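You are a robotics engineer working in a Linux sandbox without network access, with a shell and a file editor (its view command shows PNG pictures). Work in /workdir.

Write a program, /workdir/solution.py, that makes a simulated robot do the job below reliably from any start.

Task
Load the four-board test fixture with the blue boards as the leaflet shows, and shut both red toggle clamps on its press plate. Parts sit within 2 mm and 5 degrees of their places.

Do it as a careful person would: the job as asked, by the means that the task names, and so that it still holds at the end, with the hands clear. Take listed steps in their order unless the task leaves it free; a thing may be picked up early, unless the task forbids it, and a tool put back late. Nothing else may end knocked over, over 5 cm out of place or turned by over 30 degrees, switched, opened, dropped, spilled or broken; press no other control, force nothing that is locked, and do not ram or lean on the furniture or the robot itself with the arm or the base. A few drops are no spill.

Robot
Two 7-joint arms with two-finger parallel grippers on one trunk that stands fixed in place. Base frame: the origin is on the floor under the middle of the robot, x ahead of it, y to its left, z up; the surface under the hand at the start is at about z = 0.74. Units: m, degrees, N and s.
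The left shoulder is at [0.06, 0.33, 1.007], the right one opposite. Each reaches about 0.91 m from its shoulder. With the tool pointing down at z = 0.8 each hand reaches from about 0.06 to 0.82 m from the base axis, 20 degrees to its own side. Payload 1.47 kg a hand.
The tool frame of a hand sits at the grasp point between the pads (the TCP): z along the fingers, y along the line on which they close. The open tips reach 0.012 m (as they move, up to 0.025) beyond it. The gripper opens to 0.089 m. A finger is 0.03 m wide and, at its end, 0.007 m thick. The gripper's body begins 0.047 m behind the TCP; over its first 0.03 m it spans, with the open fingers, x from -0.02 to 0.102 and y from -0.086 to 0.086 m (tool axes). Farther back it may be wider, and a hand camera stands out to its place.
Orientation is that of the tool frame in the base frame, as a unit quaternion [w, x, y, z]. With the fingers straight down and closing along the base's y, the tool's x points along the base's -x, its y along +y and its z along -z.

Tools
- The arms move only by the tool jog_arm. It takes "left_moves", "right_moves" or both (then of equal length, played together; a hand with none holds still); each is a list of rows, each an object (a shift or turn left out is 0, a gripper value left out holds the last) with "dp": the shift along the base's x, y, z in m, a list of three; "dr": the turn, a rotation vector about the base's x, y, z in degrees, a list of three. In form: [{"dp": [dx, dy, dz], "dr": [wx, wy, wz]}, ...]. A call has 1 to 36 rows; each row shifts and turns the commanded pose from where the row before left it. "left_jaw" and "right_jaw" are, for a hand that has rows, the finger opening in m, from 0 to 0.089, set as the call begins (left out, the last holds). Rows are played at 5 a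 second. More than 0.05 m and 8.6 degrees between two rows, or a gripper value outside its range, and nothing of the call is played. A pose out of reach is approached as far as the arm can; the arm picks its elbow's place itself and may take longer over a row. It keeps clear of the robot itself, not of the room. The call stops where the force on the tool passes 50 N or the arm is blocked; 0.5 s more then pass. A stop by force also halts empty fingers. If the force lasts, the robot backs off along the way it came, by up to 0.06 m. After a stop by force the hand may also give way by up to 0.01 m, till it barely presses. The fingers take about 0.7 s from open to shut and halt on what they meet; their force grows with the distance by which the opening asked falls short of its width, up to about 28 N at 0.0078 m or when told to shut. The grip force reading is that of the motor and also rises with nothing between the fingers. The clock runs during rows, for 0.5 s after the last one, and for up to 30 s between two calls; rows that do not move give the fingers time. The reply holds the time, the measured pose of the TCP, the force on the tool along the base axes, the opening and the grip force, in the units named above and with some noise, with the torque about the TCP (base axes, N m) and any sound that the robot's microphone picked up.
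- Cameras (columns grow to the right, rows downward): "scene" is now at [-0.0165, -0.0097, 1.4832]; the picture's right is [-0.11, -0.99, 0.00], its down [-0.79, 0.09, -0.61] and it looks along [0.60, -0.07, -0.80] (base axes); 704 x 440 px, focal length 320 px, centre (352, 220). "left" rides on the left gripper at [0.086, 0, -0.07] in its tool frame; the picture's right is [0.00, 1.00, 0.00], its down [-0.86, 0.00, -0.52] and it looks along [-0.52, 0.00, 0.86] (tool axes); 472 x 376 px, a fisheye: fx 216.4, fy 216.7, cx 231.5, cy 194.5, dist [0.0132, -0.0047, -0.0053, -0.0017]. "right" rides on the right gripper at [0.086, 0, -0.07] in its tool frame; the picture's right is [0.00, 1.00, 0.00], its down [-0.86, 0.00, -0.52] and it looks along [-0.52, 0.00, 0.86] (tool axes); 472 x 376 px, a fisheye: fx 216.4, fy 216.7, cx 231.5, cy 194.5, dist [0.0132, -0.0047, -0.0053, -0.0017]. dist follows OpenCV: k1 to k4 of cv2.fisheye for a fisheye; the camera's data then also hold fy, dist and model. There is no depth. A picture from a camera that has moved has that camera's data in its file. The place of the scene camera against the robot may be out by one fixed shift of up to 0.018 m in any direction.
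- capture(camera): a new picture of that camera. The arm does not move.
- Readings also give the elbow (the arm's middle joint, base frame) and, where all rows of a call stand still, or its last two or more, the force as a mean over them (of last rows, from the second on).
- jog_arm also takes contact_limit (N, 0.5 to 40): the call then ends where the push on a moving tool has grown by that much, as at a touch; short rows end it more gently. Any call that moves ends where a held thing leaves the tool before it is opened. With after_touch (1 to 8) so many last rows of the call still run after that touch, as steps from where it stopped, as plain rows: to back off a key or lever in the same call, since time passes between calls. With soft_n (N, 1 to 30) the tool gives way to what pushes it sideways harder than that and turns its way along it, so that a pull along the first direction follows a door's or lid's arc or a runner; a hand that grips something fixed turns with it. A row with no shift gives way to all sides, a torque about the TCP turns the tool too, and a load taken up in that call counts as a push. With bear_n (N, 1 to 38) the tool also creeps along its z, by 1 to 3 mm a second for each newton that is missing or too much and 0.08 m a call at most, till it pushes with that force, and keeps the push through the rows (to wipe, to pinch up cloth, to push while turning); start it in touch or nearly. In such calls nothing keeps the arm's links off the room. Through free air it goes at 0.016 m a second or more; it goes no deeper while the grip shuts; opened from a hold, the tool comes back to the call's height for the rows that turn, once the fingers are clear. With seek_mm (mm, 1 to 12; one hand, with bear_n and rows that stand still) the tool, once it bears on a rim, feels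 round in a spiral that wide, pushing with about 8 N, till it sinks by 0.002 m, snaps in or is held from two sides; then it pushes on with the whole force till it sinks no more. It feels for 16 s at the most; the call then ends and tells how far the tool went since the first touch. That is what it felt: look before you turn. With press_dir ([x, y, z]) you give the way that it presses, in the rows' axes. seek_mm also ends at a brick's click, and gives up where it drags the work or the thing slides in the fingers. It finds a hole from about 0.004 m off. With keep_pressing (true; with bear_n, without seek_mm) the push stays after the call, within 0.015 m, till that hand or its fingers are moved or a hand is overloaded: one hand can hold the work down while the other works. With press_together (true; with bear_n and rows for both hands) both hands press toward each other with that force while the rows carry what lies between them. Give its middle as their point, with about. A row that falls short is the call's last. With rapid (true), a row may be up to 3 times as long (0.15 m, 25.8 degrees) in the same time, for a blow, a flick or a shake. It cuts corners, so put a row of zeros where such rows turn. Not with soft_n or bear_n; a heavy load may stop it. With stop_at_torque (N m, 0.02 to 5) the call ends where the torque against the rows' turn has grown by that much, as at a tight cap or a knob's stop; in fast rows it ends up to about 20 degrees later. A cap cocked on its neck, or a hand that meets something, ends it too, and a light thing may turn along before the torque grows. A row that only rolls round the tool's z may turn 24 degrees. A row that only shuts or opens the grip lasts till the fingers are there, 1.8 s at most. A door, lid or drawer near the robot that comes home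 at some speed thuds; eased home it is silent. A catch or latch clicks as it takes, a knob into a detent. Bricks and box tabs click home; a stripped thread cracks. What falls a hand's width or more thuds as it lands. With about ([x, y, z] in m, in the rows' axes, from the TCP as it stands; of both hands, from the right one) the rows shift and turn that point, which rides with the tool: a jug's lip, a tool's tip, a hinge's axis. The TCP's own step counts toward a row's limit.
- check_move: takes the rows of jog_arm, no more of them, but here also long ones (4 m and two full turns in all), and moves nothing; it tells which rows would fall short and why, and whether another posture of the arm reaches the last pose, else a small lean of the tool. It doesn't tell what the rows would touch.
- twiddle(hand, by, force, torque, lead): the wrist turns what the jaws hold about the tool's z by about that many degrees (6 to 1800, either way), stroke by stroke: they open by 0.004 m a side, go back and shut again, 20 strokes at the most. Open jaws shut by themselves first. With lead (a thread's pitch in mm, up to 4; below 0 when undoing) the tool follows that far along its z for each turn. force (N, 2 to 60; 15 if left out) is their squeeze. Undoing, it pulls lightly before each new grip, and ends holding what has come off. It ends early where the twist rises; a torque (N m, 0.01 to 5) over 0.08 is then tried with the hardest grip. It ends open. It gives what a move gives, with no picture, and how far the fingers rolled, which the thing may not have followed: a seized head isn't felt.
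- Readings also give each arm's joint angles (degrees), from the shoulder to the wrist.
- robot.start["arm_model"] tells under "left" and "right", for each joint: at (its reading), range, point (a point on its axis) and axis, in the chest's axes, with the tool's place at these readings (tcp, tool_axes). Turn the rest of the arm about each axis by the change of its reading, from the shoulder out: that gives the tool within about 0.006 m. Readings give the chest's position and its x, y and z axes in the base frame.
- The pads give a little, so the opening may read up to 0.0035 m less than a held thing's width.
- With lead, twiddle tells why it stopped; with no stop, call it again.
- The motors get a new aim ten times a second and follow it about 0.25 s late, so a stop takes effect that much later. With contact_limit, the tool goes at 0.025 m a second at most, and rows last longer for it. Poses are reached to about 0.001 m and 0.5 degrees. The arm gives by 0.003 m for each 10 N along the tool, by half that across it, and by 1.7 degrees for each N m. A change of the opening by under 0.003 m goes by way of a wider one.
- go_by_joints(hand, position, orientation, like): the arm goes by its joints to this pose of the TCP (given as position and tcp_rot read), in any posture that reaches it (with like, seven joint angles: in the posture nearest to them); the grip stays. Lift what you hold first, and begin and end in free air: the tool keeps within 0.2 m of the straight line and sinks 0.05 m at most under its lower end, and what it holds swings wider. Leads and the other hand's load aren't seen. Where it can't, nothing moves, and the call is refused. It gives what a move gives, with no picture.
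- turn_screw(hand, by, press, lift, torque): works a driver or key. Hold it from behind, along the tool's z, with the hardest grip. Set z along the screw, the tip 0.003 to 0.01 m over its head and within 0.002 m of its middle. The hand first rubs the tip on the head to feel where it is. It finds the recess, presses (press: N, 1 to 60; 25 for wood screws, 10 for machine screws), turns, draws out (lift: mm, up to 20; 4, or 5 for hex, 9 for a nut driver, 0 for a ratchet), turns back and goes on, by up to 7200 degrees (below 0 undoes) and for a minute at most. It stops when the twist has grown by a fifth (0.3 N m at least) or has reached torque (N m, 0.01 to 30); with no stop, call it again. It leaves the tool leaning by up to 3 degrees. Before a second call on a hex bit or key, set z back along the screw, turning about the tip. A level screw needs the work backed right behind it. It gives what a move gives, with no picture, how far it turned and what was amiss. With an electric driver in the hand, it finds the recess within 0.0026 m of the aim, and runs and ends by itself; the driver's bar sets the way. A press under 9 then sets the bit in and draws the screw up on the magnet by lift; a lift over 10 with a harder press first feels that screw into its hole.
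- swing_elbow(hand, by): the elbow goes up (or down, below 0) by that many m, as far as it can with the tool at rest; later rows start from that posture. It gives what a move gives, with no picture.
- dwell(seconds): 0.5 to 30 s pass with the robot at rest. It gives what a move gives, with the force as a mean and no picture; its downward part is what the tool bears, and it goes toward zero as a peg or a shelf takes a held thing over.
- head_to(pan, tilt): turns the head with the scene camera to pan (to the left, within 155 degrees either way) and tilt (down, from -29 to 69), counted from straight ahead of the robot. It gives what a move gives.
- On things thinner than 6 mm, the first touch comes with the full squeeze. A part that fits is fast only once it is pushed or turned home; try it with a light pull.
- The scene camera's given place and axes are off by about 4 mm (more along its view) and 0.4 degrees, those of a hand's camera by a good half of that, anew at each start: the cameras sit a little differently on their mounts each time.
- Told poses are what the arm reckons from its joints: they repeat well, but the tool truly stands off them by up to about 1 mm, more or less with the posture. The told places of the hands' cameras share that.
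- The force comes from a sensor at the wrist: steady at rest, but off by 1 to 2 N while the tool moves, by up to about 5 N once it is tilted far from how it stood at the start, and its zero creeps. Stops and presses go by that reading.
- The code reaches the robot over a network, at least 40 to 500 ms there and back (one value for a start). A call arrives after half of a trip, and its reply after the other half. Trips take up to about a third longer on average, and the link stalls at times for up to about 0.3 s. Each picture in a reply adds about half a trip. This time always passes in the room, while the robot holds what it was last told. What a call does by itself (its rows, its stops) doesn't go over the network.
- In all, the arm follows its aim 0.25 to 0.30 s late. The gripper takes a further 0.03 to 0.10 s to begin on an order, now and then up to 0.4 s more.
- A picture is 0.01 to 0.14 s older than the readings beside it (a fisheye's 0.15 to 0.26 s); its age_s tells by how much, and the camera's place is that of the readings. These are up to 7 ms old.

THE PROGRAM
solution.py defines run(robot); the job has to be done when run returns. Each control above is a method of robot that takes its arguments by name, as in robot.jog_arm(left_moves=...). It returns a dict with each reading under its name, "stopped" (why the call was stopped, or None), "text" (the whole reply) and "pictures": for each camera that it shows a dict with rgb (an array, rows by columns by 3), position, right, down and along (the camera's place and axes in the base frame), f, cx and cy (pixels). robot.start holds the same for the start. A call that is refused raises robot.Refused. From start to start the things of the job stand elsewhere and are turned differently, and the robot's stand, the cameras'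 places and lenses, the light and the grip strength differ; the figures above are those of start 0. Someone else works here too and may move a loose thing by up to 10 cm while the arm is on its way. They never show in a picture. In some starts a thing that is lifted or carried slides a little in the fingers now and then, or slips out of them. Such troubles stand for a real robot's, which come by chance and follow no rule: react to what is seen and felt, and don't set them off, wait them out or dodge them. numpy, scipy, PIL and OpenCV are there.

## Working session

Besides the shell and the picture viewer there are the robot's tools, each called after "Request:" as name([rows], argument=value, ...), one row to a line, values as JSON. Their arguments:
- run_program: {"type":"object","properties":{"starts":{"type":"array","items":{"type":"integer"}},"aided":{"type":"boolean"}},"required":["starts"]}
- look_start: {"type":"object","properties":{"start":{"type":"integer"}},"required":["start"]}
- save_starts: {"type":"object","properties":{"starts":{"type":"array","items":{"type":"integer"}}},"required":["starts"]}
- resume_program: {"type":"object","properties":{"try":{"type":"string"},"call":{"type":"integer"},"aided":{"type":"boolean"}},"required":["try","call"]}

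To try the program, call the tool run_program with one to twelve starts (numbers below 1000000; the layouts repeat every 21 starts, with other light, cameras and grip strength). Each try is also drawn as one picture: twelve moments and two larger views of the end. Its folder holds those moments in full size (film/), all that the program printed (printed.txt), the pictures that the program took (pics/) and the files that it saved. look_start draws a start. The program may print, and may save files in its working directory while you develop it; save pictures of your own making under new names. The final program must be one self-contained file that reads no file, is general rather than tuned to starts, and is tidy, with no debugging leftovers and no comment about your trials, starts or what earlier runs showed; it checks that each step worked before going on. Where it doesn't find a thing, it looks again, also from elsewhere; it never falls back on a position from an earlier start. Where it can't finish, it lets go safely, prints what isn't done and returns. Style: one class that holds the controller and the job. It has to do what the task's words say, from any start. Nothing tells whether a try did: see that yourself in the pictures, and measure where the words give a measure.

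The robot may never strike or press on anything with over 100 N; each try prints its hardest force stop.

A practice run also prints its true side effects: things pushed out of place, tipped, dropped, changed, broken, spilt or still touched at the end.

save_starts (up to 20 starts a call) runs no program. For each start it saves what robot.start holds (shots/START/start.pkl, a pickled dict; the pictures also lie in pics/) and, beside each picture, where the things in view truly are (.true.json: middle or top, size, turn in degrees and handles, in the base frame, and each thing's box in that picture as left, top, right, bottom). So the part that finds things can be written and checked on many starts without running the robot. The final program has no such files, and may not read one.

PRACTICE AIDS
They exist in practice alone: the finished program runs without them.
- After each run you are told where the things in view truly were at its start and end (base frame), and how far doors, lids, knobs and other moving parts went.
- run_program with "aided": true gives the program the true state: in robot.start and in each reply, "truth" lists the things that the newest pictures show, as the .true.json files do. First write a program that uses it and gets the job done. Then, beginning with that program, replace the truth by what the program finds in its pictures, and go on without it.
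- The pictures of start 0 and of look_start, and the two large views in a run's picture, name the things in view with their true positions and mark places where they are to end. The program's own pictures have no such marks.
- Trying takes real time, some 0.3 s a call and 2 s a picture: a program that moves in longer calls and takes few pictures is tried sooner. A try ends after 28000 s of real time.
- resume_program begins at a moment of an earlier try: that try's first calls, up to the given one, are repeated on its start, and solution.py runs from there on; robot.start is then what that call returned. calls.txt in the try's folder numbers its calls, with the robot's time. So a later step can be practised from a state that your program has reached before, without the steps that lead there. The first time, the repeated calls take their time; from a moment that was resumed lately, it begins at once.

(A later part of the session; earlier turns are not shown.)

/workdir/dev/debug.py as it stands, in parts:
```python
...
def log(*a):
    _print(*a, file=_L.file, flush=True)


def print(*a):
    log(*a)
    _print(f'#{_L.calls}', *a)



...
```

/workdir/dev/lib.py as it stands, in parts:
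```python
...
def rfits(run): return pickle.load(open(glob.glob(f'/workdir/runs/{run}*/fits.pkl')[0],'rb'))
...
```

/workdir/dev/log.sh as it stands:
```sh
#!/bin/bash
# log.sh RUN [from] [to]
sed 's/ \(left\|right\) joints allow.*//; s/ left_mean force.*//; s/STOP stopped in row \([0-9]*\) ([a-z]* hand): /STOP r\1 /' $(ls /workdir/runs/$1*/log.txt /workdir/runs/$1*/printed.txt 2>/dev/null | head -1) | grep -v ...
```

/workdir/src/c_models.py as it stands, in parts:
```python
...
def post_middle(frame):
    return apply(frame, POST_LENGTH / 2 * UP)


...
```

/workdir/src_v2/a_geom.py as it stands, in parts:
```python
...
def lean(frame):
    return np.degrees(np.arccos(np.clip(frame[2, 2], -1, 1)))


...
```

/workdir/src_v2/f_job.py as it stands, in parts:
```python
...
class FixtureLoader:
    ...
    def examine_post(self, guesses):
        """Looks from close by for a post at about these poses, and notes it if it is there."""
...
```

```bash
cd /workdir; grep -E "^  #(127|131|13[7-9]|14[0-9]|15[0-9]) picture|fit guide|examine" runs/018_start57/log.txt | sed -n 6,30p | cut -c1-150; W=150 dev/log.sh 018_start57 150 166 | grep -vE "picture|fit fixture|jaw': 0.089|held_by" | cut -c1-135; grep -B6 -A3 "50 N\|passe" runs/018_start57/log.txt | grep -v "  off" | sed 's/ left joints allow.*//; s/  */ /g' | cut -c1-260 | head -20
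```

```text
== examine_post  (call 42)
      fit guide post v[17, 18, 19] q0.60 n113 [ 589.5 -314.7  741.7] yaw -80.72 lean 87.80 moved [ 3.3 -9.3 -7.6] [ 1.4 -2.2  0. ]
  #127 picture v37 right
  #139 picture v38 right
  #141 picture v39 right
  #143 picture v40 right
  #145 picture v41 right
  #147 picture v42 right
  #149 picture v43 right
      fit guide post v[38, 39, 40, 41, 42, 43] q0.14 n43 [ 808.5 -326.2  744.5] yaw 89.75 lean 0.05 moved [-0.2  0.  -0. ] [ 0.  0. -0.]
      fit guide post v[38, 39, 40, 41, 42, 43] q0.16 n46 [ 808.3 -276.8  744.6] yaw 89.75 lean 0.05 moved [-0.8  0.4  0. ] [-0. -0. -0.]
      fit guide post v[38, 39, 40, 41, 42, 43] q0.22 n71 [742.1 104.8 764.6] yaw -90.32 lean 0.00 moved [0.1 0.5 0.1] [-0.  0.  0.]
      fit guide post v[38, 39, 40, 41, 42, 43] q0.24 n89 [ 740.9 -107.5  764.5] yaw -90.32 lean 0.00 moved [ 0.4  0.5 -0. ] [-0. -0. -0.]
== examine_post  (call 149)
  #153 picture v44 left
  #156 picture v45 left
  #159 picture v46 left
      fit guide post v[44, 45, 46] q0.35 n68 [533.6 354.2 744.5] yaw -80.00 lean 72.72 moved [  5.1 -17.1  14.3] [ 0.   2.7 -0. ]
      fit guide post v[47, 48, 49, 50, 51, 52] q0.13 n39 [ 808.3 -326.3  744.5] yaw 89.75 lean 0.05 moved [-0.3  0.3  0. ] [ 0. -0. -0.]
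      fit guide post v[47, 48, 49, 50, 51, 52] q0.13 n38 [ 808.5 -276.5  744.6] yaw 89.75 lean 0.05 moved [-0.5  0.2 -0. ] [-0. -0. -0.]
      fit guide post v[47, 48, 49, 50, 51, 52] q0.22 n72 [742.2 104.8 764.5] yaw -90.32 lean 0.00 moved [0.1 0.6 0. ] [ 0. -0. -0.]
      fit guide post v[47, 48, 49, 50, 51, 52] q0.21 n78 [ 740.8 -107.5  764.4] yaw -90.32 lean 0.00 moved [ 0.4  0.4 -0.1] [ 0.  0. -0.]
== examine_post  (call 178)
      fit guide post v[53, 54, 55] q0.21 n47 [639.6 283.7 770.6] yaw -89.65 lean 114.43 moved [ -4.8 -10.    9.8] [-3.7  4.5 -0. ]
== examine_post  (call 187)
 #151 t369.2 go_ r r0 {'hand': 'right'} -> [ 340.1 -350.3 1059.7] w88.8 F[-0.4, 0.4, -0.3]
 fit guide post v[44, 45, 46] q0.35 n68 [533.6 354.2 744.5] yaw -80.00 lean 72.72 moved [ 5.1 -17.1 14.3] [ 0. 2.7 -0. ]
== inspect (call 159)
== install guide post (call 159)
== pick guide post (call 159)
 #160 t405.3 jog l r18 {'left_jaw': 0.028} -> [544.2 299.9 832.5] w27.6 F[0.8, -1.1, -0.2]
 #161 t408.5 jog l r12 {'contact_limit': 6} -> [543.3 299.8 787. ] w27.6 F[0.7, -0.7, -0.1]
 #162 t409.8 jog l r2 {'left_jaw': 0} -> [543.3 299.8 787. ] w0.0 F[0.6, -0.9, -0.3]
 #163 t411.1 jog l r2 {'left_jaw': 0.028} -> [543.3 299.8 787. ] w28.1 F[0.6, -0.9, -0.1]
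 #164 t412.7 jog l r4 {} -> [542.8 300.5 832. ] w28.1 F[0.8, -0.8, -0.5]
Trouble: the fingers missed the guide post.
== search_post (call 164)
 #166 t419.3 go_ l r0 {'hand': 'left'} -> [ 340. 350.1 1060. ] w88.8 F[0.7, -0.6, -0.2]
 #430 t1544.6 jog r r12 {'right_jaw': 0.089} -> [ 339.7 -349.9 1060.5] w88.8 F[-0.3, 0.5, 0.0] j[ 15 -40 -13 135 -8 85 6]
 #431 t1548.0 jog l r13 {'left_jaw': 0.087} -> [508.7 270.5 805.2] w86.8 F[0.5, -1.1, -0.1] j[-14 13 21 132 -8 37 39]
 #432 t1551.4 jog l r13 {'contact_limit': 6} -> [522.6 272.1 760.6] w86.8 F[0.8, -1.3, 0.0] j[-12 21 18 130 -13 31 42]
 #433 t1552.9 jog l r2 {'left_jaw': 0} -> [527.8 271.8 769.4] w0.0 F[0.8, -1.0, 0.0] j[-12 20 18 129 -13 32 42] STOP stopped in row 1 (left hand): the force on the tool passed its limit at 50 N (the readings are from after the stop); the commanded pose is now 
 #434 t1554.6 jog l r2 {'left_jaw': 0.087} -> [527.6 271.7 769.4] w86.8 F[0.9, -0.8, -0.1] j[-12 20 18 129 -12 32 42] stops so far=1, the hardest at 50 N
 #435 t1556.2 jog l r4 {} -> [505.5 271.8 805.1] w86.8 F[0.9, -0.9, 0.5] j[-13 12 21 133 -8 36 39] stops so far=1, the hardest at 50 N
Trouble: the fingers missed the guide post.
== search_post (call 435)
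 #436 t1559.8 jog l r14 {'left_jaw': 0.089} -> [ 339.6 350.5 1060. ] w86.8 F[0.9, -1.2, 0.3] j[-14 -39 6 135 4 84 -9] stops so far=1, the hardest at 50 N
 #437 t1564.7 jog r r20 {'right_jaw': 0.089} -> [ 741.1 -216.2 900.6] w88.8 F[-0.6, 0.6, 0.2] j[ 23 37 -14 83 -6 46 -106] stops so far=1, the hardest at 50 N
 #438 picture v149 right
 #439 t1571.3 jog r r27 {'right_jaw': 0.089} -> [ 752.7 -336.7 865.2] w88.8 F[-0.4, 0.6, 0.4] j[-10 52 -4 63 46 72 -48] stops so far=1, the hardest at 50 N
 #440 picture v150 right
 #441 t1579.5 jog r r35 {'right_jaw': 0.089} -> [ 715.1 -303.8 873.6] w88.8 F[-0.4, 0.6, 0.2] j[ 16 30 -23 103 72 40 111] stops so far=1, the hardest at 50 N
 #442 picture v151 right
 #443 t1586.3 jog r r28 {'right_jaw': 0.089} -> [645.4 -21.2 951.4] w88.8 F[-0.5, 0.5, 0.4] j[ 38 28 -13 87 8 51 25] stops so far=1, the hardest at 50 N
 #444 picture v152 right
 #445 t1590.2 jog r r14 {'right_jaw': 0.089} -> [660. -38.8 893.8] w88.8 F[-0.4, 0.8, 0.3] j[ 24 32 2 91 -1 42 -61] stops so far=1, the hardest at 50 N
 #446 picture v153 right
 #447 t1594.2 jog r r14 {'right_jaw': 0.089} -> [662.4 -22.5 936.9] w88.8 F[-0.5, 0.7, 0.3] j[ 12 32 20 84 -14 51 -142] stops so far=1, the hardest at 50 N
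```

```bash
cd /workdir; for s in 44 46 52 55; do echo $s; grep TRUTH runs/017_start$s/log.txt | grep -E " 0\.80?1?\]" | tail -3; done; cat > dev/t25.py <<'E'
exec(open('/workdir/dev/lib.py').read())
import re
# all examine_post cases with their views, old fit, and truth if any
cases=[]
for d in sorted(glob.glob('runs/01[4578]*')):
    r=d.split('/')[-1]; t=open(d+'/log.txt').read()
    for m in re.finditer(r'== examine_post[^\n]*\n(.*?)fit guide post v\[([0-9, ]+)\] q([0-9.]+)',t,re.S):
        if '==' in m.group(1): continue
        ns=[int(n) for n in m.group(2).split(',')]
        T=re.findall(r'TRUTH guide post \[([^\]]*)\] (\S+) (\S+)',m.group(1))
        fr=[f for name,n2,f,q,bl in rfits(r) if n2==ns and name=='guide post'][0]
        bl=[bl for name,n2,f,q,bl in rfits(r) if n2==ns and name=='guide post'][0]
        T=sorted([(np.linalg.norm(np.array(eval(c))-post_middle(fr)),eval(c),float(y),float(tl)) for c,y,tl in T])
        cases.append((r,ns,fr,bl,float(m.group(3)),T[0] if T else None))
pickle.dump(cases,open('dev/examine_cases.pkl','wb'))
for r,ns,fr,bl,q,T in cases:
    print(r,ns[0],f'q{q}',np.round(post_middle(fr)*1e3),f'lean {lean(fr):.0f} head {np.degrees(np.arctan2(fr[1,2],fr[0,2])):.0f}',T and (round(T[0]*1e3,1),T[2],T[3]))
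E
python dev/t25.py
```

```text
44
      TRUTH guide post [0.74, 0.056, 0.8] 94.0 0
      TRUTH guide post [0.74, -0.156, 0.8] -54.0 0
      TRUTH guide post [0.74, 0.056, 0.8] 94.0 0
46
      TRUTH guide post [0.69, 0.056, 0.8] -104.0 0
      TRUTH guide post [0.69, -0.156, 0.8] -63.0 0
      TRUTH guide post [0.69, 0.056, 0.8] -104.0 0
52
      TRUTH guide post [0.69, -0.005, 0.8] -147.0 0
      TRUTH guide post [0.69, 0.206, 0.8] 167.0 0
      TRUTH guide post [0.69, -0.006, 0.8] -147.0 0
55
      TRUTH guide post [0.69, 0.056, 0.8] 149.0 0
      TRUTH guide post [0.69, -0.156, 0.8] -132.0 0
      TRUTH guide post [0.69, 0.056, 0.8] 149.0 0
014_start42 18 q0.47 [694. -19. 786.] lean 86 head 82 (np.float64(3.7), 177.0, 90.0)
014_start42 29 q0.58 [434.  57. 745.] lean 90 head -92 (np.float64(5.3), 176.0, 90.0)
014_start42 39 q0.25 [ 731. -329.  748.] lean 90 head 90 (np.float64(87.8), -174.0, 90.0)
014_start42 42 q0.2 [ 712. -299.  766.] lean 50 head 160 (np.float64(69.6), -174.0, 90.0)
014_start42 51 q0.53 [ 650. -308.  746.] lean 88 head -81 (np.float64(4.6), -174.0, 90.0)
014_start43 18 q0.7 [ 697. -285.  778.] lean 1 head 141 (np.float64(2.2), 62.0, 0.0)
014_start43 34 q0.74 [ 719. -216.  778.] lean 0 head -104 (np.float64(2.7), 126.0, 0.0)
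014_start44 20 q0.61 [ 765. -317.  745.] lean 89 head -151 (np.float64(5.3), 117.0, 90.0)
014_start45 20 q0.49 [ 708. -384.  745.] lean 91 head -102 (np.float64(0.9), -11.0, 90.0)
014_start45 38 q0.48 [ 662. -174.  787.] lean 88 head -92 (np.float64(9.7), 3.0, 90.0)
014_start46 18 q0.85 [ 699. -226.  777.] lean 0 head -118 (np.float64(1.6), 53.0, 0.0)
014_start47 18 q0.42 [ 789. -285.  745.] lean 87 head 40 (np.float64(4.4), -57.0, 90.0)
014_start49 18 q0.39 [ 729. -118.  744.] lean 91 head -90 (np.float64(1.8), -4.0, 90.0)
014_start49 28 q0.43 [ 675. -330.  741.] lean 97 head -149 (np.float64(5.4), 125.0, 90.0)
014_start52 18 q0.74 [695. 169. 819.] lean 0 head 157 (np.float64(1.2), 77.0, 0.0)
014_start52 32 q0.54 [ 715. -263.  746.] lean 93 head 48 (np.float64(3.4), 137.0, 90.0)
015_start42 18 q0.56 [728.  23. 743.] lean 90 head 91 (np.float64(4.1), 3.0, 90.0)
015_start44 20 q0.76 [ 755. -370.  778.] lean 0 head -177 (np.float64(2.2), 69.0, 0.0)
015_start44 37 q0.48 [ 742. -102.  787.] lean 93 head 79 (np.float64(1.8), 171.0, 90.0)
015_start45 20 q0.0 [ 604. -346.  745.] lean 90 head 100 (np.float64(3.0), 5.0, 90.0)
015_start45 23 q0.28 [ 597. -305.  767.] lean 50 head 101 (np.float64(46.0), 5.0, 90.0)
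015_start45 26 q0.26 [ 591. -319.  745.] lean 91 head 179 (np.float64(28.3), 5.0, 90.0)
015_start45 35 q0.3 [ 582. -310.  744.] lean 90 head 172 (np.float64(39.9), 5.0, 90.0)
015_start45 38 q0.27 [ 581. -290.  766.] lean 50 head 139 (np.float64(62.1), 5.0, 90.0)
015_start45 41 q0.14 [ 698. -496.  754.] lean 111 head 120 (np.float64(137.3), 90.0, 0.0)
015_start45 50 q0.32 [ 578. -301.  747.] lean 87 head 13 (np.float64(49.4), 5.0, 90.0)
015_start46 18 q0.58 [ 692. -149.  784.] lean 87 head -82 (np.float64(3.7), -175.0, 90.0)
015_start52 18 q0.6 [695. 169. 819.] lean 0 head 85 (np.float64(1.1), 77.0, 0.0)
015_start52 33 q0.51 [ 704. -211.  745.] lean 88 head 159 (np.float64(2.8), 70.0, 90.0)
015_start53 18 q0.52 [742.  75. 743.] lean 92 head -90 (np.float64(1.8), 1.0, 90.0)
015_start53 59 q0.58 [403. 236. 744.] lean 88 head 72 (np.float64(3.9), 164.0, 90.0)
015_start55 18 q0.51 [656. -35. 785.] lean 91 head 150 (np.float64(3.7), 59.0, 90.0)
015_start55 34 q0.55 [ 664. -235.  747.] lean 87 head 120 (np.float64(8.5), -160.0, 93.0)
015_start57 18 q0.6 [700. -69. 788.] lean 86 head -7 (np.float64(3.9), 83.0, 90.0)
017_start42 17 q0.58 [732.  47. 738.] lean 94 head 100 (np.float64(8.4), -170.0, 90.0)
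017_start42 32 q0.57 [732.  43. 740.] lean 91 head 101 (np.float64(4.9), -170.0, 90.0)
017_start42 41 q0.56 [731.  44. 743.] lean 96 head 100 (np.float64(3.0), -170.0, 90.0)
017_start42 50 q0.54 [732.  43. 740.] lean 92 head 101 (np.float64(5.4), -170.0, 90.0)
017_start42 59 q0.5 [730.  48. 745.] lean 89 head -80 (np.float64(5.6), -170.0, 90.0)
017_start44 19 q0.75 [ 756. -370.  778.] lean 0 head 139 (np.float64(2.0), 64.0, 0.0)
017_start44 34 q0.57 [ 745. -106.  786.] lean 91 head 74 (np.float64(3.9), 163.0, 90.0)
017_start46 17 q0.55 [ 664. -123.  787.] lean 93 head -11 (np.float64(4.4), -98.0, 90.0)
017_start52 17 q0.71 [698. 169. 821.] lean 0 head -39 (np.float64(2.6), 77.0, 0.0)
017_start52 30 q0.53 [ 719. -219.  742.] lean 91 head 171 (np.float64(13.8), 69.0, 110.0)
017_start55 17 q0.55 [661. -20. 786.] lean 91 head 150 (np.float64(1.8), 62.0, 90.0)
017_start57 17 q0.71 [732. -76. 819.] lean 1 head -110 (np.float64(1.4), 108.0, 0.0)
017_start57 26 q0.71 [732. -76. 819.] lean 1 head -118 (np.float64(1.7), 101.0, 0.0)
017_start57 53 q0.49 [481.  62. 745.] lean 94 head -178 (np.float64(5.0), 96.0, 90.0)
018_start42 17 q0.55 [ 702. -358.  745.] lean 88 head -78 None
018_start42 32 q0.6 [ 716. -355.  744.] lean 88 head 100 None
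018_start42 41 q0.54 [ 667. -337.  742.] lean 93 head 101 None
018_start42 57 q0.59 [ 689. -157.  801.] lean 2 head 125 None
018_start57 17 q0.6 [ 595. -351.  743.] lean 88 head -81 None
018_start57 44 q0.35 [540. 320. 755.] lean 73 head -80 None
018_start57 53 q0.21 [637. 317. 756.] lean 114 head 94 None
018_start57 56 q0.4 [544. 330. 755.] lean 113 head -74 None
018_start57 65 q0.59 [ 595. -347.  743.] lean 93 head 99 None
018_start57 74 q0.22 [629. 319. 766.] lean 55 head -99 None
018_start57 77 q0.3 [544. 307. 755.] lean 112 head 120 None
018_start57 86 q0.57 [ 595. -347.  743.] lean 88 head -80 None
018_start57 95 q0.34 [544. 322. 758.] lean 112 head 104 None
018_start57 104 q0.56 [ 595. -350.  743.] lean 88 head -81 None
018_start57 113 q0.23 [635. 325. 755.] lean 114 head 93 None
018_start57 116 q0.59 [686. 134. 818.] lean 0 head 101 None
018_start57 119 q0.56 [591. 442. 743.] lean 86 head -70 None
018_start57 128 q0.65 [ 594. -347.  742.] lean 89 head 99 None
018_start57 137 q0.62 [529. 275. 742.] lean 92 head 116 None
018_start57 146 q0.58 [ 595. -350.  743.] lean 86 head -80 None
018_start57 155 q0.56 [540. 268. 744.] lean 89 head 116 None
```

```bash
cd /workdir && ls && ls src dev && wc -l src/*.py && diff -r src src_v2
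```

```text
dev
pics
runs
shots
solution.py
src
src_v1
src_v2
start0
dev:
M1l.npy
M1r.npy
base.py
build.sh
cam.py
cases.py
debug.py
dims.py
drops.py
e1.py
e2.py
e3.py
e_s1_right.npy
e_s1_right2.npy
examine_cases.pkl
ikdata.pkl
inj1.py
inj2.py
inj3.py
leads.pkl
lib.py
log.sh
m1.py
m2.py
mont.py
ov.py
post_log.sh
sol_008.py
t1.py
t10.py
t11.py
t12.py
t13.py
t14.py
t15.py
t16.py
t17.py
t18.py
t19.py
t2.py
t20.py
t21.py
t22.py
t23.py
t24.py
t25.py
t3.py
t4.py
t5.py
t6.py
t7.py
t8.py
t9.py
t_find.py
t_plan.py

src:
a_geom.py
b_vision.py
c_models.py
d_arm.py
e_find.py
f_job.py
  114 src/a_geom.py
  207 src/b_vision.py
  182 src/c_models.py
  216 src/d_arm.py
  112 src/e_find.py
  925 src/f_job.py
 1756 total
diff -r src/b_vision.py src_v2/b_vision.py
89,101d88
< def turned(profile, colour, facets=24):
<     """The edges of a body turned about z, from its radii and heights; each counts where it bounds the body."""
<     corners = np.array([(radius, 0, height) for radius, height in profile])
<     faces = unit(np.cross((0, 1, 0), np.diff(corners, axis=0)))
<     half = turn('z', 180 / facets)[:3, :3]
<     edges = [line(a, b, half @ face, face @ half, colour, True, 0.002)
<              for a, b, face in zip(corners[1:-2], corners[2:-1], faces[1:])]
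<     edges += [[np.r_[corner, 0, 1, 0, a, b, colour, True]] for corner, a, b in zip(corners[1:-1], faces, faces[1:])]
<     edges = np.vstack(edges)
<     return np.vstack([np.c_[apply(turn('z', angle), edges[:, :12].reshape(-1, 4, 3)).reshape(-1, 12), edges[:, 12:]]
<                       for angle in np.arange(facets) * 360 / facets])
< 
< 
diff -r src/c_models.py src_v2/c_models.py
16c16
< POST_LENGTH, BUSH_DEPTH = 0.0725, 0.0175
---
> POST_LENGTH, BUSH_DEPTH = 0.073, 0.0175
83c83,92
<     edges = turned([(0, 0.0004), (0.0048, 0.0004), (0.0048, 0.066), (0.0022, POST_LENGTH), (0, POST_LENGTH)], ANY)
---
>     profile = [(0.005, 0.001), (0.005, 0.062), (0.0025, POST_LENGTH)]
>     rims = np.vstack([circle(0, 0, 0, 0.005, ANY, 24, facing=-1), circle(0, 0, POST_LENGTH, 0.0025, ANY, 12)])
>     rims[:, 15] = True
> 
>     def edges(eye):
>         toward = unit(eye * (1, 1, 0))
>         return np.vstack([rims] + [line(r1 * out + z1 * UP, r2 * out + z2 * UP, toward, out, ANY, False, 0.002)
>                                    for out in np.outer(SIDES, np.cross(UP, toward))
>                                    for (r1, z1), (r2, z2) in zip(profile, profile[1:])])
> 
```

```bash
cd /workdir && cat src/a_geom.py src/b_vision.py src/c_models.py
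```

```text
from types import SimpleNamespace

import cv2
import numpy as np
from scipy import ndimage
from scipy.spatial.transform import Rotation

# ------------------------------------------------------------------ poses and boxes

UP = np.array([0.0, 0.0, 1.0])


def pose(position=(0, 0, 0), rotation=None):
    result = np.eye(4)
    result[:3, 3] = position
    if rotation is not None:
        result[:3, :3] = rotation
    return result


def turn(axis, degrees):
    return pose(rotation=Rotation.from_euler(axis, degrees, degrees=True).as_matrix())


def shift(x=0.0, y=0.0, z=0.0):
    return pose((x, y, z))


def twist(six):
    return pose(six[:3], Rotation.from_rotvec(six[3:]).as_matrix())


def inverse(frame):
    return pose(-frame[:3, :3].T @ frame[:3, 3], frame[:3, :3].T)


def apply(frame, points):
    return np.asarray(points) @ frame[:3, :3].T + frame[:3, 3]


def unit(vectors):
    return vectors / (np.linalg.norm(vectors, axis=-1, keepdims=True) + 1e-12)


def rotation_between(start, end):
    """Rotation vector in the base frame, in degrees."""
    return np.degrees(Rotation.from_matrix(end[:3, :3] @ start[:3, :3].T).as_rotvec())


def gap(a, b):
    """Distance and angle between two poses."""
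    return np.linalg.norm(a[:3, 3] - b[:3, 3]), np.linalg.norm(rotation_between(a, b))


def blend(a, b, part):
    spin = Rotation.from_rotvec(np.radians(rotation_between(a, b)) * part).as_matrix()
    return pose(a[:3, 3] + (b[:3, 3] - a[:3, 3]) * part, spin @ a[:3, :3])


def heading(frame):
    return np.degrees(np.arctan2(frame[1, 0], frame[0, 0]))


def lean(frame):
    return np.degrees(np.arccos(np.clip(frame[2, 2], -1, 1)))


def box(x, y, z):
    """A box as (pose, half sizes), from its span along each axis; one number n means -n to n."""
    spans = np.array([(-s, s) if np.isscalar(s) else sorted(s) for s in (x, y, z)], float)
    return pose(spans.mean(1)), (spans[:, 1] - spans[:, 0]) / 2


def placed(frame, boxes, grow=0.0):
    return [(frame @ middle, half + grow) for middle, half in boxes]


def hidden(points, eye, boxes):
    """Which points are hidden from the eye by one of the boxes."""
    result = np.zeros(len(points), bool)
    for middle, half in boxes:
        into = inverse(middle)
        start = apply(into, points)
        way = apply(into, eye) - start
        way[np.abs(way) < 1e-9] = 1e-9
        low, high = (-half - start) / way, (half - start) / way
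        enter, leave = np.minimum(low, high).max(1), np.maximum(low, high).min(1)
        result |= (np.maximum(enter, 0) + 0.004 < np.minimum(leave, 1))
    return result


# ------------------------------------------------------------------ the gripper

def finger_reach(width):
    """How far the finger tips stand beyond the TCP at this opening."""
    return 0.0252 - 2.1 * max(width - 0.01, 0) ** 2


def finger_boxes(width):
    tip, inner, boxes = finger_reach(width), width / 2, []
    for side in (-1, 1):
        boxes += [box(0.015, (side * inner, side * (inner + 0.007)), (tip - 0.042, tip)),
                  box(0.010, (side * inner, side * (inner + 0.0135)), (tip - 0.05, tip - 0.009)),
                  box(0.016, (side * inner, side * (inner + 0.026)), (tip - 0.08, tip - 0.04)),
                  box(0.008, (side * inner, side * (0.055 + 0.36 * width)), (tip - 0.1, tip - 0.052))]
    return boxes


PALM = [box((-0.024, 0.030), 0.052, (-0.10, -0.047))]
WRIST = [box(0.04, 0.052, (-0.16, -0.10)), box((-0.06, -0.03), 0.017, (-0.125, -0.08)),
         box((0.07, 0.11), 0.014, (-0.102, -0.066)), box((0.03, 0.075), 0.006, (-0.13, -0.085)),
         box(0.055, 0.055, (-0.30, -0.16))]
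DOWN = turn('y', 180)
CAMERA = pose((0.086, 0, -0.07)) @ turn('y', -31.1) @ turn('z', 90)


# ------------------------------------------------------------------ pictures

def make_view(picture, mount=np.eye(4), blockers=()):
    """A picture with its camera; mount corrects the camera's told place."""
    left, _, right = np.linalg.svd(np.array([picture[k] for k in ('right', 'down', 'along')], float).T)
    told = pose(picture['position'], left @ right)
    rgb = np.asarray(picture['rgb'], np.float32)
    rows, columns = rgb.shape[:2]
    level = np.median(rgb[rows // 8:rows * 2 // 3, columns // 5:-columns // 5].mean(2))
    return SimpleNamespace(
        told=told, frame=told @ mount, rgb=rgb / max(level, 30.0), blockers=list(blockers),
        focal=np.array([picture['f'], picture.get('fy', picture['f'])], float),
        centre=np.array([picture['cx'], picture['cy']], float), dist=picture.get('dist'))


def lens_gain(view, angle):
    return 1 + np.polyval(list(view.dist[::-1]) + [0], angle * angle)


def project(view, points, frame=None):
    local = apply(inverse(view.frame if frame is None else frame), points)
    if view.dist is None:
        return view.centre + view.focal * local[..., :2] / np.maximum(local[..., 2:], 1e-6)
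    radius = np.linalg.norm(local[..., :2], axis=-1, keepdims=True) + 1e-12
    angle = np.minimum(np.arctan2(radius, local[..., 2:]), 1.4)
    return view.centre + view.focal * local[..., :2] * angle * lens_gain(view, angle) / radius


def in_picture(view, pixels, border=6):
    size = np.array(view.rgb.shape[1::-1])
    inside = np.all((pixels > border) & (pixels < size - 1 - border), -1)
    if view.dist is not None:
        inside &= np.linalg.norm(pixels - view.centre, axis=-1) < size[0] / 2 - 4 - border
    return inside


def in_sight(view, points, blockers=()):
    return in_picture(view, project(view, points)) & ~hidden(points, view.frame[:3, 3], [*view.blockers, *blockers])


def sample(image, pixels):
    flat = pixels.reshape(-1, 2).astype(np.float32)
    rows = np.resize(flat, (len(flat) // 1000 + 1, 1000, 2))
    values = cv2.remap(image, rows, None, cv2.INTER_LINEAR, borderMode=cv2.BORDER_REPLICATE)
    return values.reshape(-1, image.shape[2])[:len(flat)].reshape(*pixels.shape[:-1], -1)


# ------------------------------------------------------------------ edge models
# An edge is a row of: point, tangent, the normals of its two faces, the colour weights by which its inner side
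# stands out (zero: any change of colour), and whether it shows only as an outline of its body.

def line(start, end, face, outward, colour, outline=False, spacing=0.004):
    start, end = np.array(start, float), np.array(end, float)
    count = max(2, int(round(np.linalg.norm(end - start) / spacing)))
    points = start + np.outer((np.arange(count) + 0.75) / (count + 0.5), end - start)
    rest = np.r_[unit(end - start), face, outward, colour, outline]
    return np.c_[points, np.tile(rest, (count, 1))]


def rectangle(x, y, z, colour, spacing=0.004, facing=1):
    middle, half = box(x, y, (z, z))
    corners = middle[:3, 3] + half * np.array([(-1, -1, 0), (1, -1, 0), (1, 1, 0), (-1, 1, 0), (-1, -1, 0)])
    return np.vstack([line(a, b, facing * UP, np.cross(unit(b - a), UP), colour, False, spacing)
                      for a, b in zip(corners, corners[1:])])


def circle(x, y, z, radius, colour, count=12, facing=1):
    angles = np.arange(count) * 2 * np.pi / count
    outward = np.c_[np.cos(angles), np.sin(angles), np.zeros(count)]
    return np.c_[(x, y, z) + radius * outward, np.cross(UP, outward), np.tile(facing * UP, (count, 1)), outward,
                 np.tile(np.r_[colour, 0], (count, 1))]


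def outline(body, colour, spacing=0.004):
    """The twelve edges of a box, each of which counts where it bounds the box in the picture."""
    middle, half = body
    edges, axes = [], np.eye(3)
    for along in range(3):
        for first in (-1, 1):
            for second in (-1, 1):
                a, b = first * axes[along - 1], second * axes[along - 2]
                at, reach = middle[:3, 3] + (a + b) * half, axes[along] * half
                edges.append(line(at - reach, at + reach, a, b, colour, True, spacing))
    return np.vstack(edges)


def turned(profile, colour, facets=24):
    """The edges of a body turned about z, from its radii and heights; each counts where it bounds the body."""
    corners = np.array([(radius, 0, height) for radius, height in profile])
    faces = unit(np.cross((0, 1, 0), np.diff(corners, axis=0)))
    half = turn('z', 180 / facets)[:3, :3]
    edges = [line(a, b, half @ face, face @ half, colour, True, 0.002)
             for a, b, face in zip(corners[1:-2], corners[2:-1], faces[1:])]
    edges += [[np.r_[corner, 0, 1, 0, a, b, colour, True]] for corner, a, b in zip(corners[1:-1], faces, faces[1:])]
    edges = np.vstack(edges)
    return np.vstack([np.c_[apply(turn('z', angle), edges[:, :12].reshape(-1, 4, 3)).reshape(-1, 12), edges[:, 12:]]
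                      for angle in np.arange(facets) * 360 / facets])


def visible_edges(model, frame, view, blockers=()):
    """The model's edges that show in the view: their rows, pixels and outward directions in the picture."""
    eye = apply(inverse(frame), view.frame[:3, 3])
    edges = model.edges(eye) if callable(model.edges) else model.edges
    toward = unit(eye - edges[:, :3])
    first, second = (toward * edges[:, 6:9]).sum(1), (toward * edges[:, 9:12]).sum(1)
    edges = edges[np.where(edges[:, 15] > 0, first * second < 0, first > 0.15)]
    edges = edges[~hidden(edges[:, :3], eye, model.solids)]
    edges = edges[in_sight(view, apply(frame, edges[:, :3]), blockers)]
    points = edges[:, :3]
    pixels = project(view, apply(frame, points))
    along = unit(project(view, apply(frame, points + 1e-4 * edges[:, 3:6])) - pixels)
    outward = edges[:, 9:12] + edges[:, 6:9] * edges[:, 15:]
    across = along[:, ::-1] * (1, -1)
    side = ((project(view, apply(frame, points + 1e-4 * outward)) - pixels) * across).sum(1)
    return edges, pixels, across * np.sign(side)[:, None]


def contrast(change, colour):
    """How strongly a change of colour from inside to outside fits an edge's weights."""
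    return np.where(colour.any(-1), -(change * colour).sum(-1), 2.5 * np.linalg.norm(change, axis=-1))


def match_edges(model, frame, view, reach, blockers=()):
    """Looks across each visible edge for its place in the picture."""
    edges, pixels, across = visible_edges(model, frame, view, blockers)
    if not len(edges):
        return SimpleNamespace(view=view, points=edges[:, :3], pixels=pixels, across=across, strength=np.zeros(0))
    steps = np.arange(-reach - 3, reach + 3.01, 0.5)
    spots = pixels[:, None] + steps[:, None] * across[:, None]
    sideways = across[:, None, ::-1] * (1, -1)
    profile = np.mean([sample(view.rgb, spots + s * sideways) for s in (-1, 0, 1)], 0)
    change = ndimage.gaussian_filter1d(profile, 1.4, axis=1, order=1, mode='nearest') * 6
    response = contrast(change, edges[:, None, 12:15])
    peak = (response >= np.roll(response, 1, 1)) & (response >= np.roll(response, -1, 1)) & (np.abs(steps) <= reach)
    merit = np.where(peak, np.minimum(response, 1.5) * np.exp(-0.5 * (steps / reach) ** 2), 0)
    best, row = np.clip(merit.argmax(1), 1, len(steps) - 2), np.arange(len(edges))
    before, at, after = (response[row, best + k] for k in (-1, 0, 1))
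    offset = steps[best] + 0.25 * np.clip((after - before) / np.maximum(2 * at - before - after, 1e-6), -1, 1)
    return SimpleNamespace(view=view, points=edges[:, :3], pixels=pixels + offset[:, None] * across, across=across,
                           strength=np.where(merit.max(1) > 0, at, 0))


def fit(model, frame, views, freedom, reaches=(4, 3, 2, 1.5), blockers=(), mount_freedom=None):
    """Moves the model till its edges lie on those of the pictures.

    freedom is the doubt about the first guess along and about the model's axes (m, degrees). With mount_freedom
    the camera's mount is fitted too. quality is the share of the visible edges that were found in place.
    """
    doubt = np.array([*freedom, *(mount_freedom or ())], float).reshape(-1, 3)
    doubt[1::2] = np.radians(doubt[1::2])
    doubt = doubt.ravel()
    state, starts = np.zeros(len(doubt)), [view.frame for view in views]

    def unpack(x):
        x = x * doubt
        return frame @ twist(x[:6]), twist(x[6:]) if mount_freedom else np.eye(4)

    def misses(x):
        moved, mount = unpack(x)
        return np.concatenate([((project(m.view, apply(moved, m.points), start @ mount) - m.pixels) * m.across).sum(1)
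                               for m, start in zip(matches, starts)])

    for reach in reaches:
        moved, mount = unpack(state)
        matches = [match_edges(model, moved, SimpleNamespace(**{**vars(view), 'frame': view.frame @ mount}), reach,
                               blockers) for view in views]
        strength = np.concatenate([m.strength for m in matches])
        if len(strength) < 12:
            return SimpleNamespace(frame=frame, mount=np.eye(4), quality=0.0, count=0)
        trust = np.clip((strength - 0.1) / 0.5, 0, 1)
        miss = misses(state)
        slope = np.array([(misses(state + 1e-3 * e) - miss) / 1e-3 for e in np.eye(len(state))]).T
        step = np.zeros(len(state))
        for width in (reach, reach / 2, reach / 3, reach / 4, reach / 4):
            weight = trust / (1 + ((miss + slope @ step) / width) ** 2) ** 2
            step = -np.linalg.solve(slope.T @ (slope * weight[:, None]) + np.eye(len(state)),
                                    slope.T @ (weight * miss) + state)
        state = state + step
    found = (np.abs(misses(state)) < 0.8) & (strength > 0.2)
    moved, mount = unpack(state)
    return SimpleNamespace(frame=moved, mount=mount, quality=found.mean(), count=int(found.sum()))


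def sweep(model, frames, views, radius, blockers=()):
    """Slides each of the poses over the bench within the radius; gives (score, pose), the best first."""
    per_pixel = min(np.linalg.norm(v.frame[:3, 3] - frames[0][:3, 3]) / v.focal[0] for v in views)
    ticks = np.linspace(-radius, radius, 2 * min(int(np.ceil(radius / (2 * per_pixel))), 10) + 1)
    moves = np.stack(np.meshgrid(ticks, ticks), -1).reshape(-1, 2)
    blur = max(1.3, 0.6 * (ticks[1] - ticks[0]) / per_pixel)
    slopes = [np.dstack(np.gradient(cv2.GaussianBlur(v.rgb, (0, 0), blur), axis=(1, 0))) * 2.5 * blur for v in views]
    results = []
    for frame in frames:
        total, count = np.zeros(len(moves)), 20
        for view, slope in zip(views, slopes):
            edges, pixels, across = visible_edges(model, frame, view, blockers)
            if not len(edges):
                continue
            points = apply(frame, edges[:, :3])
            drift = np.stack([(project(view, points + 1e-3 * e) - pixels) / 1e-3 for e in np.eye(3)[:2]])
            spots = pixels + np.tensordot(moves, drift, 1)
            change = (sample(slope[..., :3], spots) * across[:, :1] + sample(slope[..., 3:], spots) * across[:, 1:])
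            total += np.clip(contrast(change, edges[:, 12:15]), -0.6, 0.6).sum(1)
            count += len(edges)
        results.append((total.max() / count, shift(*moves[total.argmax()]) @ frame))
    return sorted(results, key=lambda result: -result[0])


# ------------------------------------------------------------------ the parts
# Each part has x along its length, y toward the back of the fixture and its origin in the middle of its underside;
# the fixture's origin is in the middle of its top.

LIGHT, BLUE, BROWN, GOLD, CLEAR, GREY, RED, ANY = np.array(
    [(0.8, 0.8, 0.8), (-1.5, -1.5, 3), (3, -3, 0), (2, 2, -4), (0, -7, 7), (4, -3, 0), (3, -1.5, -1.5), (0, 0, 0)], float)
DARK = -LIGHT
SIDES = (-1, 1)
BENCH_HEIGHT, FIXTURE_HEIGHT = 0.74, 0.042
FIXTURE_TOP = BENCH_HEIGHT + FIXTURE_HEIGHT
BUSHES = [(side * 0.106, 0.052) for side in SIDES]
SLOTS = [(side * 0.052, row * 0.031) for row in (1, -1) for side in SIDES]
SLOT_HEIGHT = 0.011
POST_LENGTH, BUSH_DEPTH = 0.0725, 0.0175
END_FOR_END = shift(z=POST_LENGTH) @ turn('x', 180)
SOCKETS = [shift(side * 0.025, 0, 0.004) for side in SIDES]
CLAMP_PIVOT, CLAMP_OPEN = (0.135, 0.045), 58.0


def grasps(roll, width, opening, low, high, tilts, cost=0.0):
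    """Ways to pinch an upright body in a part's middle between two heights, as tool poses in the part's frame."""
    pad = np.array([(x, 0, finger_reach(width) - z) for x in np.linspace(-0.015, 0.015, 31)
                    for z in np.linspace(0, 0.04, 41)])
    result = []
    for side in (0, 180):
        for tilt in tilts:
            spin = turn('z', roll + side) @ turn('y', 180 + tilt)
            touch = apply(spin, pad)
            rise = low - touch[:, 2].min()
            x, y, _ = touch[touch[:, 2] + rise < high].mean(0)
            result.append(SimpleNamespace(tool=shift(-x, -y, rise) @ spin, width=width, opening=opening, cost=cost))
    return result


def fixture_model():
    edges = [rectangle((x - 0.002, x + 0.002), (y - 0.002, y + 0.002), 0, GOLD, 0.01)[::2]
             for x in 0.008 * (np.arange(16) - 7.5) for y in (-0.008, 0, 0.008)]
    edges.append(rectangle(0.1588, 0.0838, 0, GREY, 0.008))
    solids = []
    for side, (x, y) in zip(SIDES, BUSHES):
        inner, outer, half, top = side * 0.1236, side * 0.162, 0.0197, 0.0375
        solids += [box((inner, outer), half, (0, top)), box((inner, side * 0.21), 0.012, (top, 0.11))]
        edges += [circle(x, y, 0, 0.009, GOLD, 16), circle(x, y, 0, 0.0048, DARK, 16),
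                  line((inner, -half, 0), (inner, half, 0), (-side, 0, 0), -UP, DARK, True)]
        for end in SIDES:
            foot, face = (inner, end * half, 0), (0, end, 0)
            edges += [line(foot, (inner, end * half, top), (-side, 0, 0), face, DARK, True),
                      line(foot, (side * 0.155, end * half, 0), face, -UP, DARK, True)]
    return SimpleNamespace(name='fixture', edges=np.vstack(edges), solids=solids)


def leaflet_model():
    slope = turn('x', -30)
    face, rise = -slope[:3, 1], slope[:3, 2]
    corners = [np.array([side * 0.21, 0, 0.005]) for side in SIDES]
    edges = [line(*corners, face, -rise, LIGHT, False, 0.01)]
    edges += [line(corner, corner + 0.17 * rise, face, (side, 0, 0), LIGHT, False, 0.005)
              for side, corner in zip(SIDES, corners)]
    return SimpleNamespace(name='leaflet', edges=np.vstack(edges), solids=[],
                           bulk=placed(shift(z=0.005) @ slope, [box(0.213, (-0.002, 0.1), (-0.006, 0.31))]))


def holder_model():
    body = box(0.045, 0.016, (0, 0.0192))
    posts = [box((side * 0.019, side * 0.031), 0.006, (0, 0.077)) for side in SIDES]
    return SimpleNamespace(name='post holder', edges=outline(body, DARK), solids=[body] + posts, count=1, mark=0.015,
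                           bulk=[body, box(0.061, 0.009, (0, 0.006))], turns=range(0, 180, 6))


def post_along(middle, way):
    """The pose of a post with its middle here and its tip this way; its x points down as far as it can."""
    across = unit(np.cross(way, (1e-6, 0, -1)))
    return pose(middle - way * POST_LENGTH / 2, np.c_[np.cross(across, way), across, way])


def post_middle(frame):
    return apply(frame, POST_LENGTH / 2 * UP)


def post_model():
    edges = turned([(0, 0.0004), (0.0048, 0.0004), (0.0048, 0.066), (0.0022, POST_LENGTH), (0, POST_LENGTH)], ANY)
    lying = post_along(0.005 * UP, np.array([1.0, 0, 0]))
    sideways = {-0.03: [0], -0.015: (0, 15, 30), 0.0: (0, 15, 30), 0.021: (0, 15, 30, 38, 45), 0.03: [0]}
    flat = [(shift(x), grasp) for x, tilts in sideways.items()
            for grasp in grasps(0, 0.01, 0.028, 0.0013, 0.006, tilts, cost=1 + 20 * abs(x))]
    flat += [(shift(y=y), grasp) for y, tilts in ((-0.01, [0]), (0, range(-30, 31, 15)), (0.01, [0]))
             for grasp in grasps(90, POST_LENGTH, 0.087, 0.0013, 0.0075, tilts, cost=2.5)]
    for offset, grasp in flat:
        grasp.tool = inverse(lying) @ offset @ grasp.tool
    return SimpleNamespace(
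        name='guide post', edges=edges, solids=[], bulk=[box(0.005, 0.005, (0, POST_LENGTH))], count=2,
        grasps=grasps(0, 0.010, 0.026, 0.043, 0.068, range(-48, 49, 6))[:17] + [grasp for _, grasp in flat],
        spins=[turn('z', angle) for angle in range(0, 360, 15)], rests=[shift(), lying],
        seats=[shift(x, y, -BUSH_DEPTH) for x, y in BUSHES], entry=[(0, 0, BUSH_DEPTH + 0.03), (0, 0, BUSH_DEPTH + 0.021)])


def nest_model():
    grip = box(0.0055, 0.0253, (0.005, 0.025))
    edges = [rectangle(0.12, 0.07, 0.005, BROWN, 0.008), outline(grip, 0.5 * DARK - 0.7 * BROWN),
             rectangle(0.0202, (-0.067, -0.057), 0.005, LIGHT)]
    edges += [circle(x, y, 0.005, 0.0051, -BROWN, 16) for x, y in BUSHES]
    edges += [circle(x + i * 0.029, y + j * 0.016, SLOT_HEIGHT, 0.00415, LIGHT)
              for x, y in SLOTS for i in SIDES for j in SIDES]
    return SimpleNamespace(
        name='probe nest', edges=np.vstack(edges), solids=[grip], count=1, mark=0.018, turns=range(0, 360, 4),
        bulk=[box(0.12, 0.07, (0, 0.005)), box(0.085, 0.051, (0.005, SLOT_HEIGHT)), grip],
        grasps=grasps(90, 0.011, 0.022, 0.009, 0.025, range(-35, 36, 5)), spins=[shift()], rests=[shift()],
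        seats=[shift()], entry=[(0, -0.11, 0.068), (0, 0, 0.068)])


def board_model():
    card = box(0.035, 0.022, (0, 0.0016))
    relay, plug = box(0.0119, 0.008, (0.0016, 0.0173)), box(0.0201, (0.0136, 0.0206), (0.0016, 0.0075))
    edges = [rectangle(0.035, 0.022, 0.0016, BLUE, 0.003), outline(relay, 0.5 * DARK - 0.7 * BLUE, 0.003),
             rectangle(0.0201, (0.0136, 0.0206), 0.0075, LIGHT, 0.003)]
    for side in SIDES:
        edges += [circle(side * 0.029, -0.016, 0.0016, 0.0039, 0.6 * GOLD, 16),
                  circle(side * 0.029, -0.016, 0.0016, 0.0022, 1.5 * DARK, 10)]
    tilts = range(-42, 43, 7)
    return SimpleNamespace(
        name='board', edges=np.vstack(edges), solids=[relay, plug], count=4, mark=0.003, turns=range(0, 360, 10),
        bulk=[card, plug, relay], spins=[shift()], rests=[shift()],
        grasps=grasps(0, 0.016, 0.028, 0.0096, 0.0173, tilts) + grasps(90, 0.0238, 0.036, 0.0096, 0.0173, tilts),
        seats=[shift(x, y, SLOT_HEIGHT) for x, y in SLOTS], entry=[(0, 0, 0.02), (0, 0, 0.011)])


def plate_model():
    sheet, bar = box(0.1198, 0.0698, (0.027, 0.035)), box(0.0444, 0.0067, (0.0518, 0.0637))
    stems = [box((side * 0.0337, side * 0.0445), 0.0062, (0.035, 0.0518)) for side in SIDES]
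    screws = [(side * 0.108, y) for side in SIDES for y in (-0.0558, 0.028)]
    legs = [box((x - 0.004, x + 0.004), (y - 0.004, y + 0.004), (0, 0.027)) for x, y in screws]
    edges = [outline(sheet, CLEAR, 0.008), outline(bar, DARK)] + [outline(stem, DARK) for stem in stems]
    edges += [circle(x, y, 0.0358, 0.0036, ANY, 10) for x, y in screws]
    edges += [circle(x, y, 0.035, 0.00585, ANY, 12) for x, y in BUSHES]
    edges += [circle(x + side * 0.022, y - 0.003, 0.027, 0.0037, 1.5 * LIGHT, 10) for x, y in SLOTS for side in SIDES]
    return SimpleNamespace(
        name='press plate', edges=np.vstack(edges), solids=[bar] + stems, count=1, mark=0.055, turns=range(0, 360, 4),
        bulk=[sheet, box(0.078, 0.038, (0.0076, 0.027)), *legs, *stems, bar],
        grasps=grasps(0, 0.0134, 0.034, 0.041, 0.0637, range(-35, 36, 5)), spins=[shift()], rests=[shift()],
        seats=[shift(z=0.005)], entry=[(0, -0.11, 0.035), (0, 0, 0.035)])


def lever_model():
    """The red grip of a clamp, with z from its pivot to its end."""
    def edges(eye):
        toward = unit(eye * (1, 1, 0))
        sideways = np.cross(UP, toward)
        return np.vstack([line(0.0068 * side * sideways + 0.05 * UP, 0.0072 * side * sideways + 0.074 * UP, toward,
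                               side * sideways, RED, False, 0.002) for side in SIDES])

    return SimpleNamespace(name='clamp lever', edges=edges, solids=[], bulk=[box(0.007, 0.007, (0, 0.081))],
                           grasps=grasps(0, 0.013, 0.032, 0.056, 0.08, range(-50, 51, 10)))


FIXTURE, LEAFLET, HOLDER, LEVER = fixture_model(), leaflet_model(), holder_model(), lever_model()
PARTS = POST, NEST, BOARD, PLATE = post_model(), nest_model(), board_model(), plate_model()


def lever_frame(side, angle):
    """The pose of a clamp's lever in the fixture's frame, opened by this angle."""
    return turn('z', 90 - 90 * side) @ shift(CLAMP_PIVOT[0], 0, CLAMP_PIVOT[1]) @ turn('y', angle)


def clamp_boxes(side, shut):
    """The clamp without its lever."""
    base = [box((0.1236, 0.162), 0.0197, (0, 0.0375)), box((0.128, 0.158), 0.009, (0.0375, 0.064))]
    if shut:
        bar = [box((0.096, 0.15), 0.006, (0.052, 0.064)), box((0.1, 0.116), 0.008, (0.04, 0.078))]
    else:
        bar = [box((0.139, 0.151), 0.006, (0.05, 0.107)), box((0.122, 0.168), 0.008, (0.087, 0.103))]
    return placed(turn('z', 90 - 90 * side), base + bar)


BENCH = box(0.61, (-0.445, 0.35), (-0.2, -FIXTURE_HEIGHT))
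BODY = box(0.163, 0.088, (-FIXTURE_HEIGHT, 0))
RACK = box(0.2, (-0.157, -0.107), (-FIXTURE_HEIGHT, -0.033))
LOAD_SPACE = box(0.125, 0.078, (0, 0.1))
FENCE_DISTANCE = 0.61
FENCE, WALL = box((FENCE_DISTANCE, 0.7), 1, 1), box(1, (0.36, 0.5), 1)
STATION = [BENCH, BODY, RACK, FENCE, WALL, box(0.182, 0.012, (-FIXTURE_HEIGHT, -0.035))]
```

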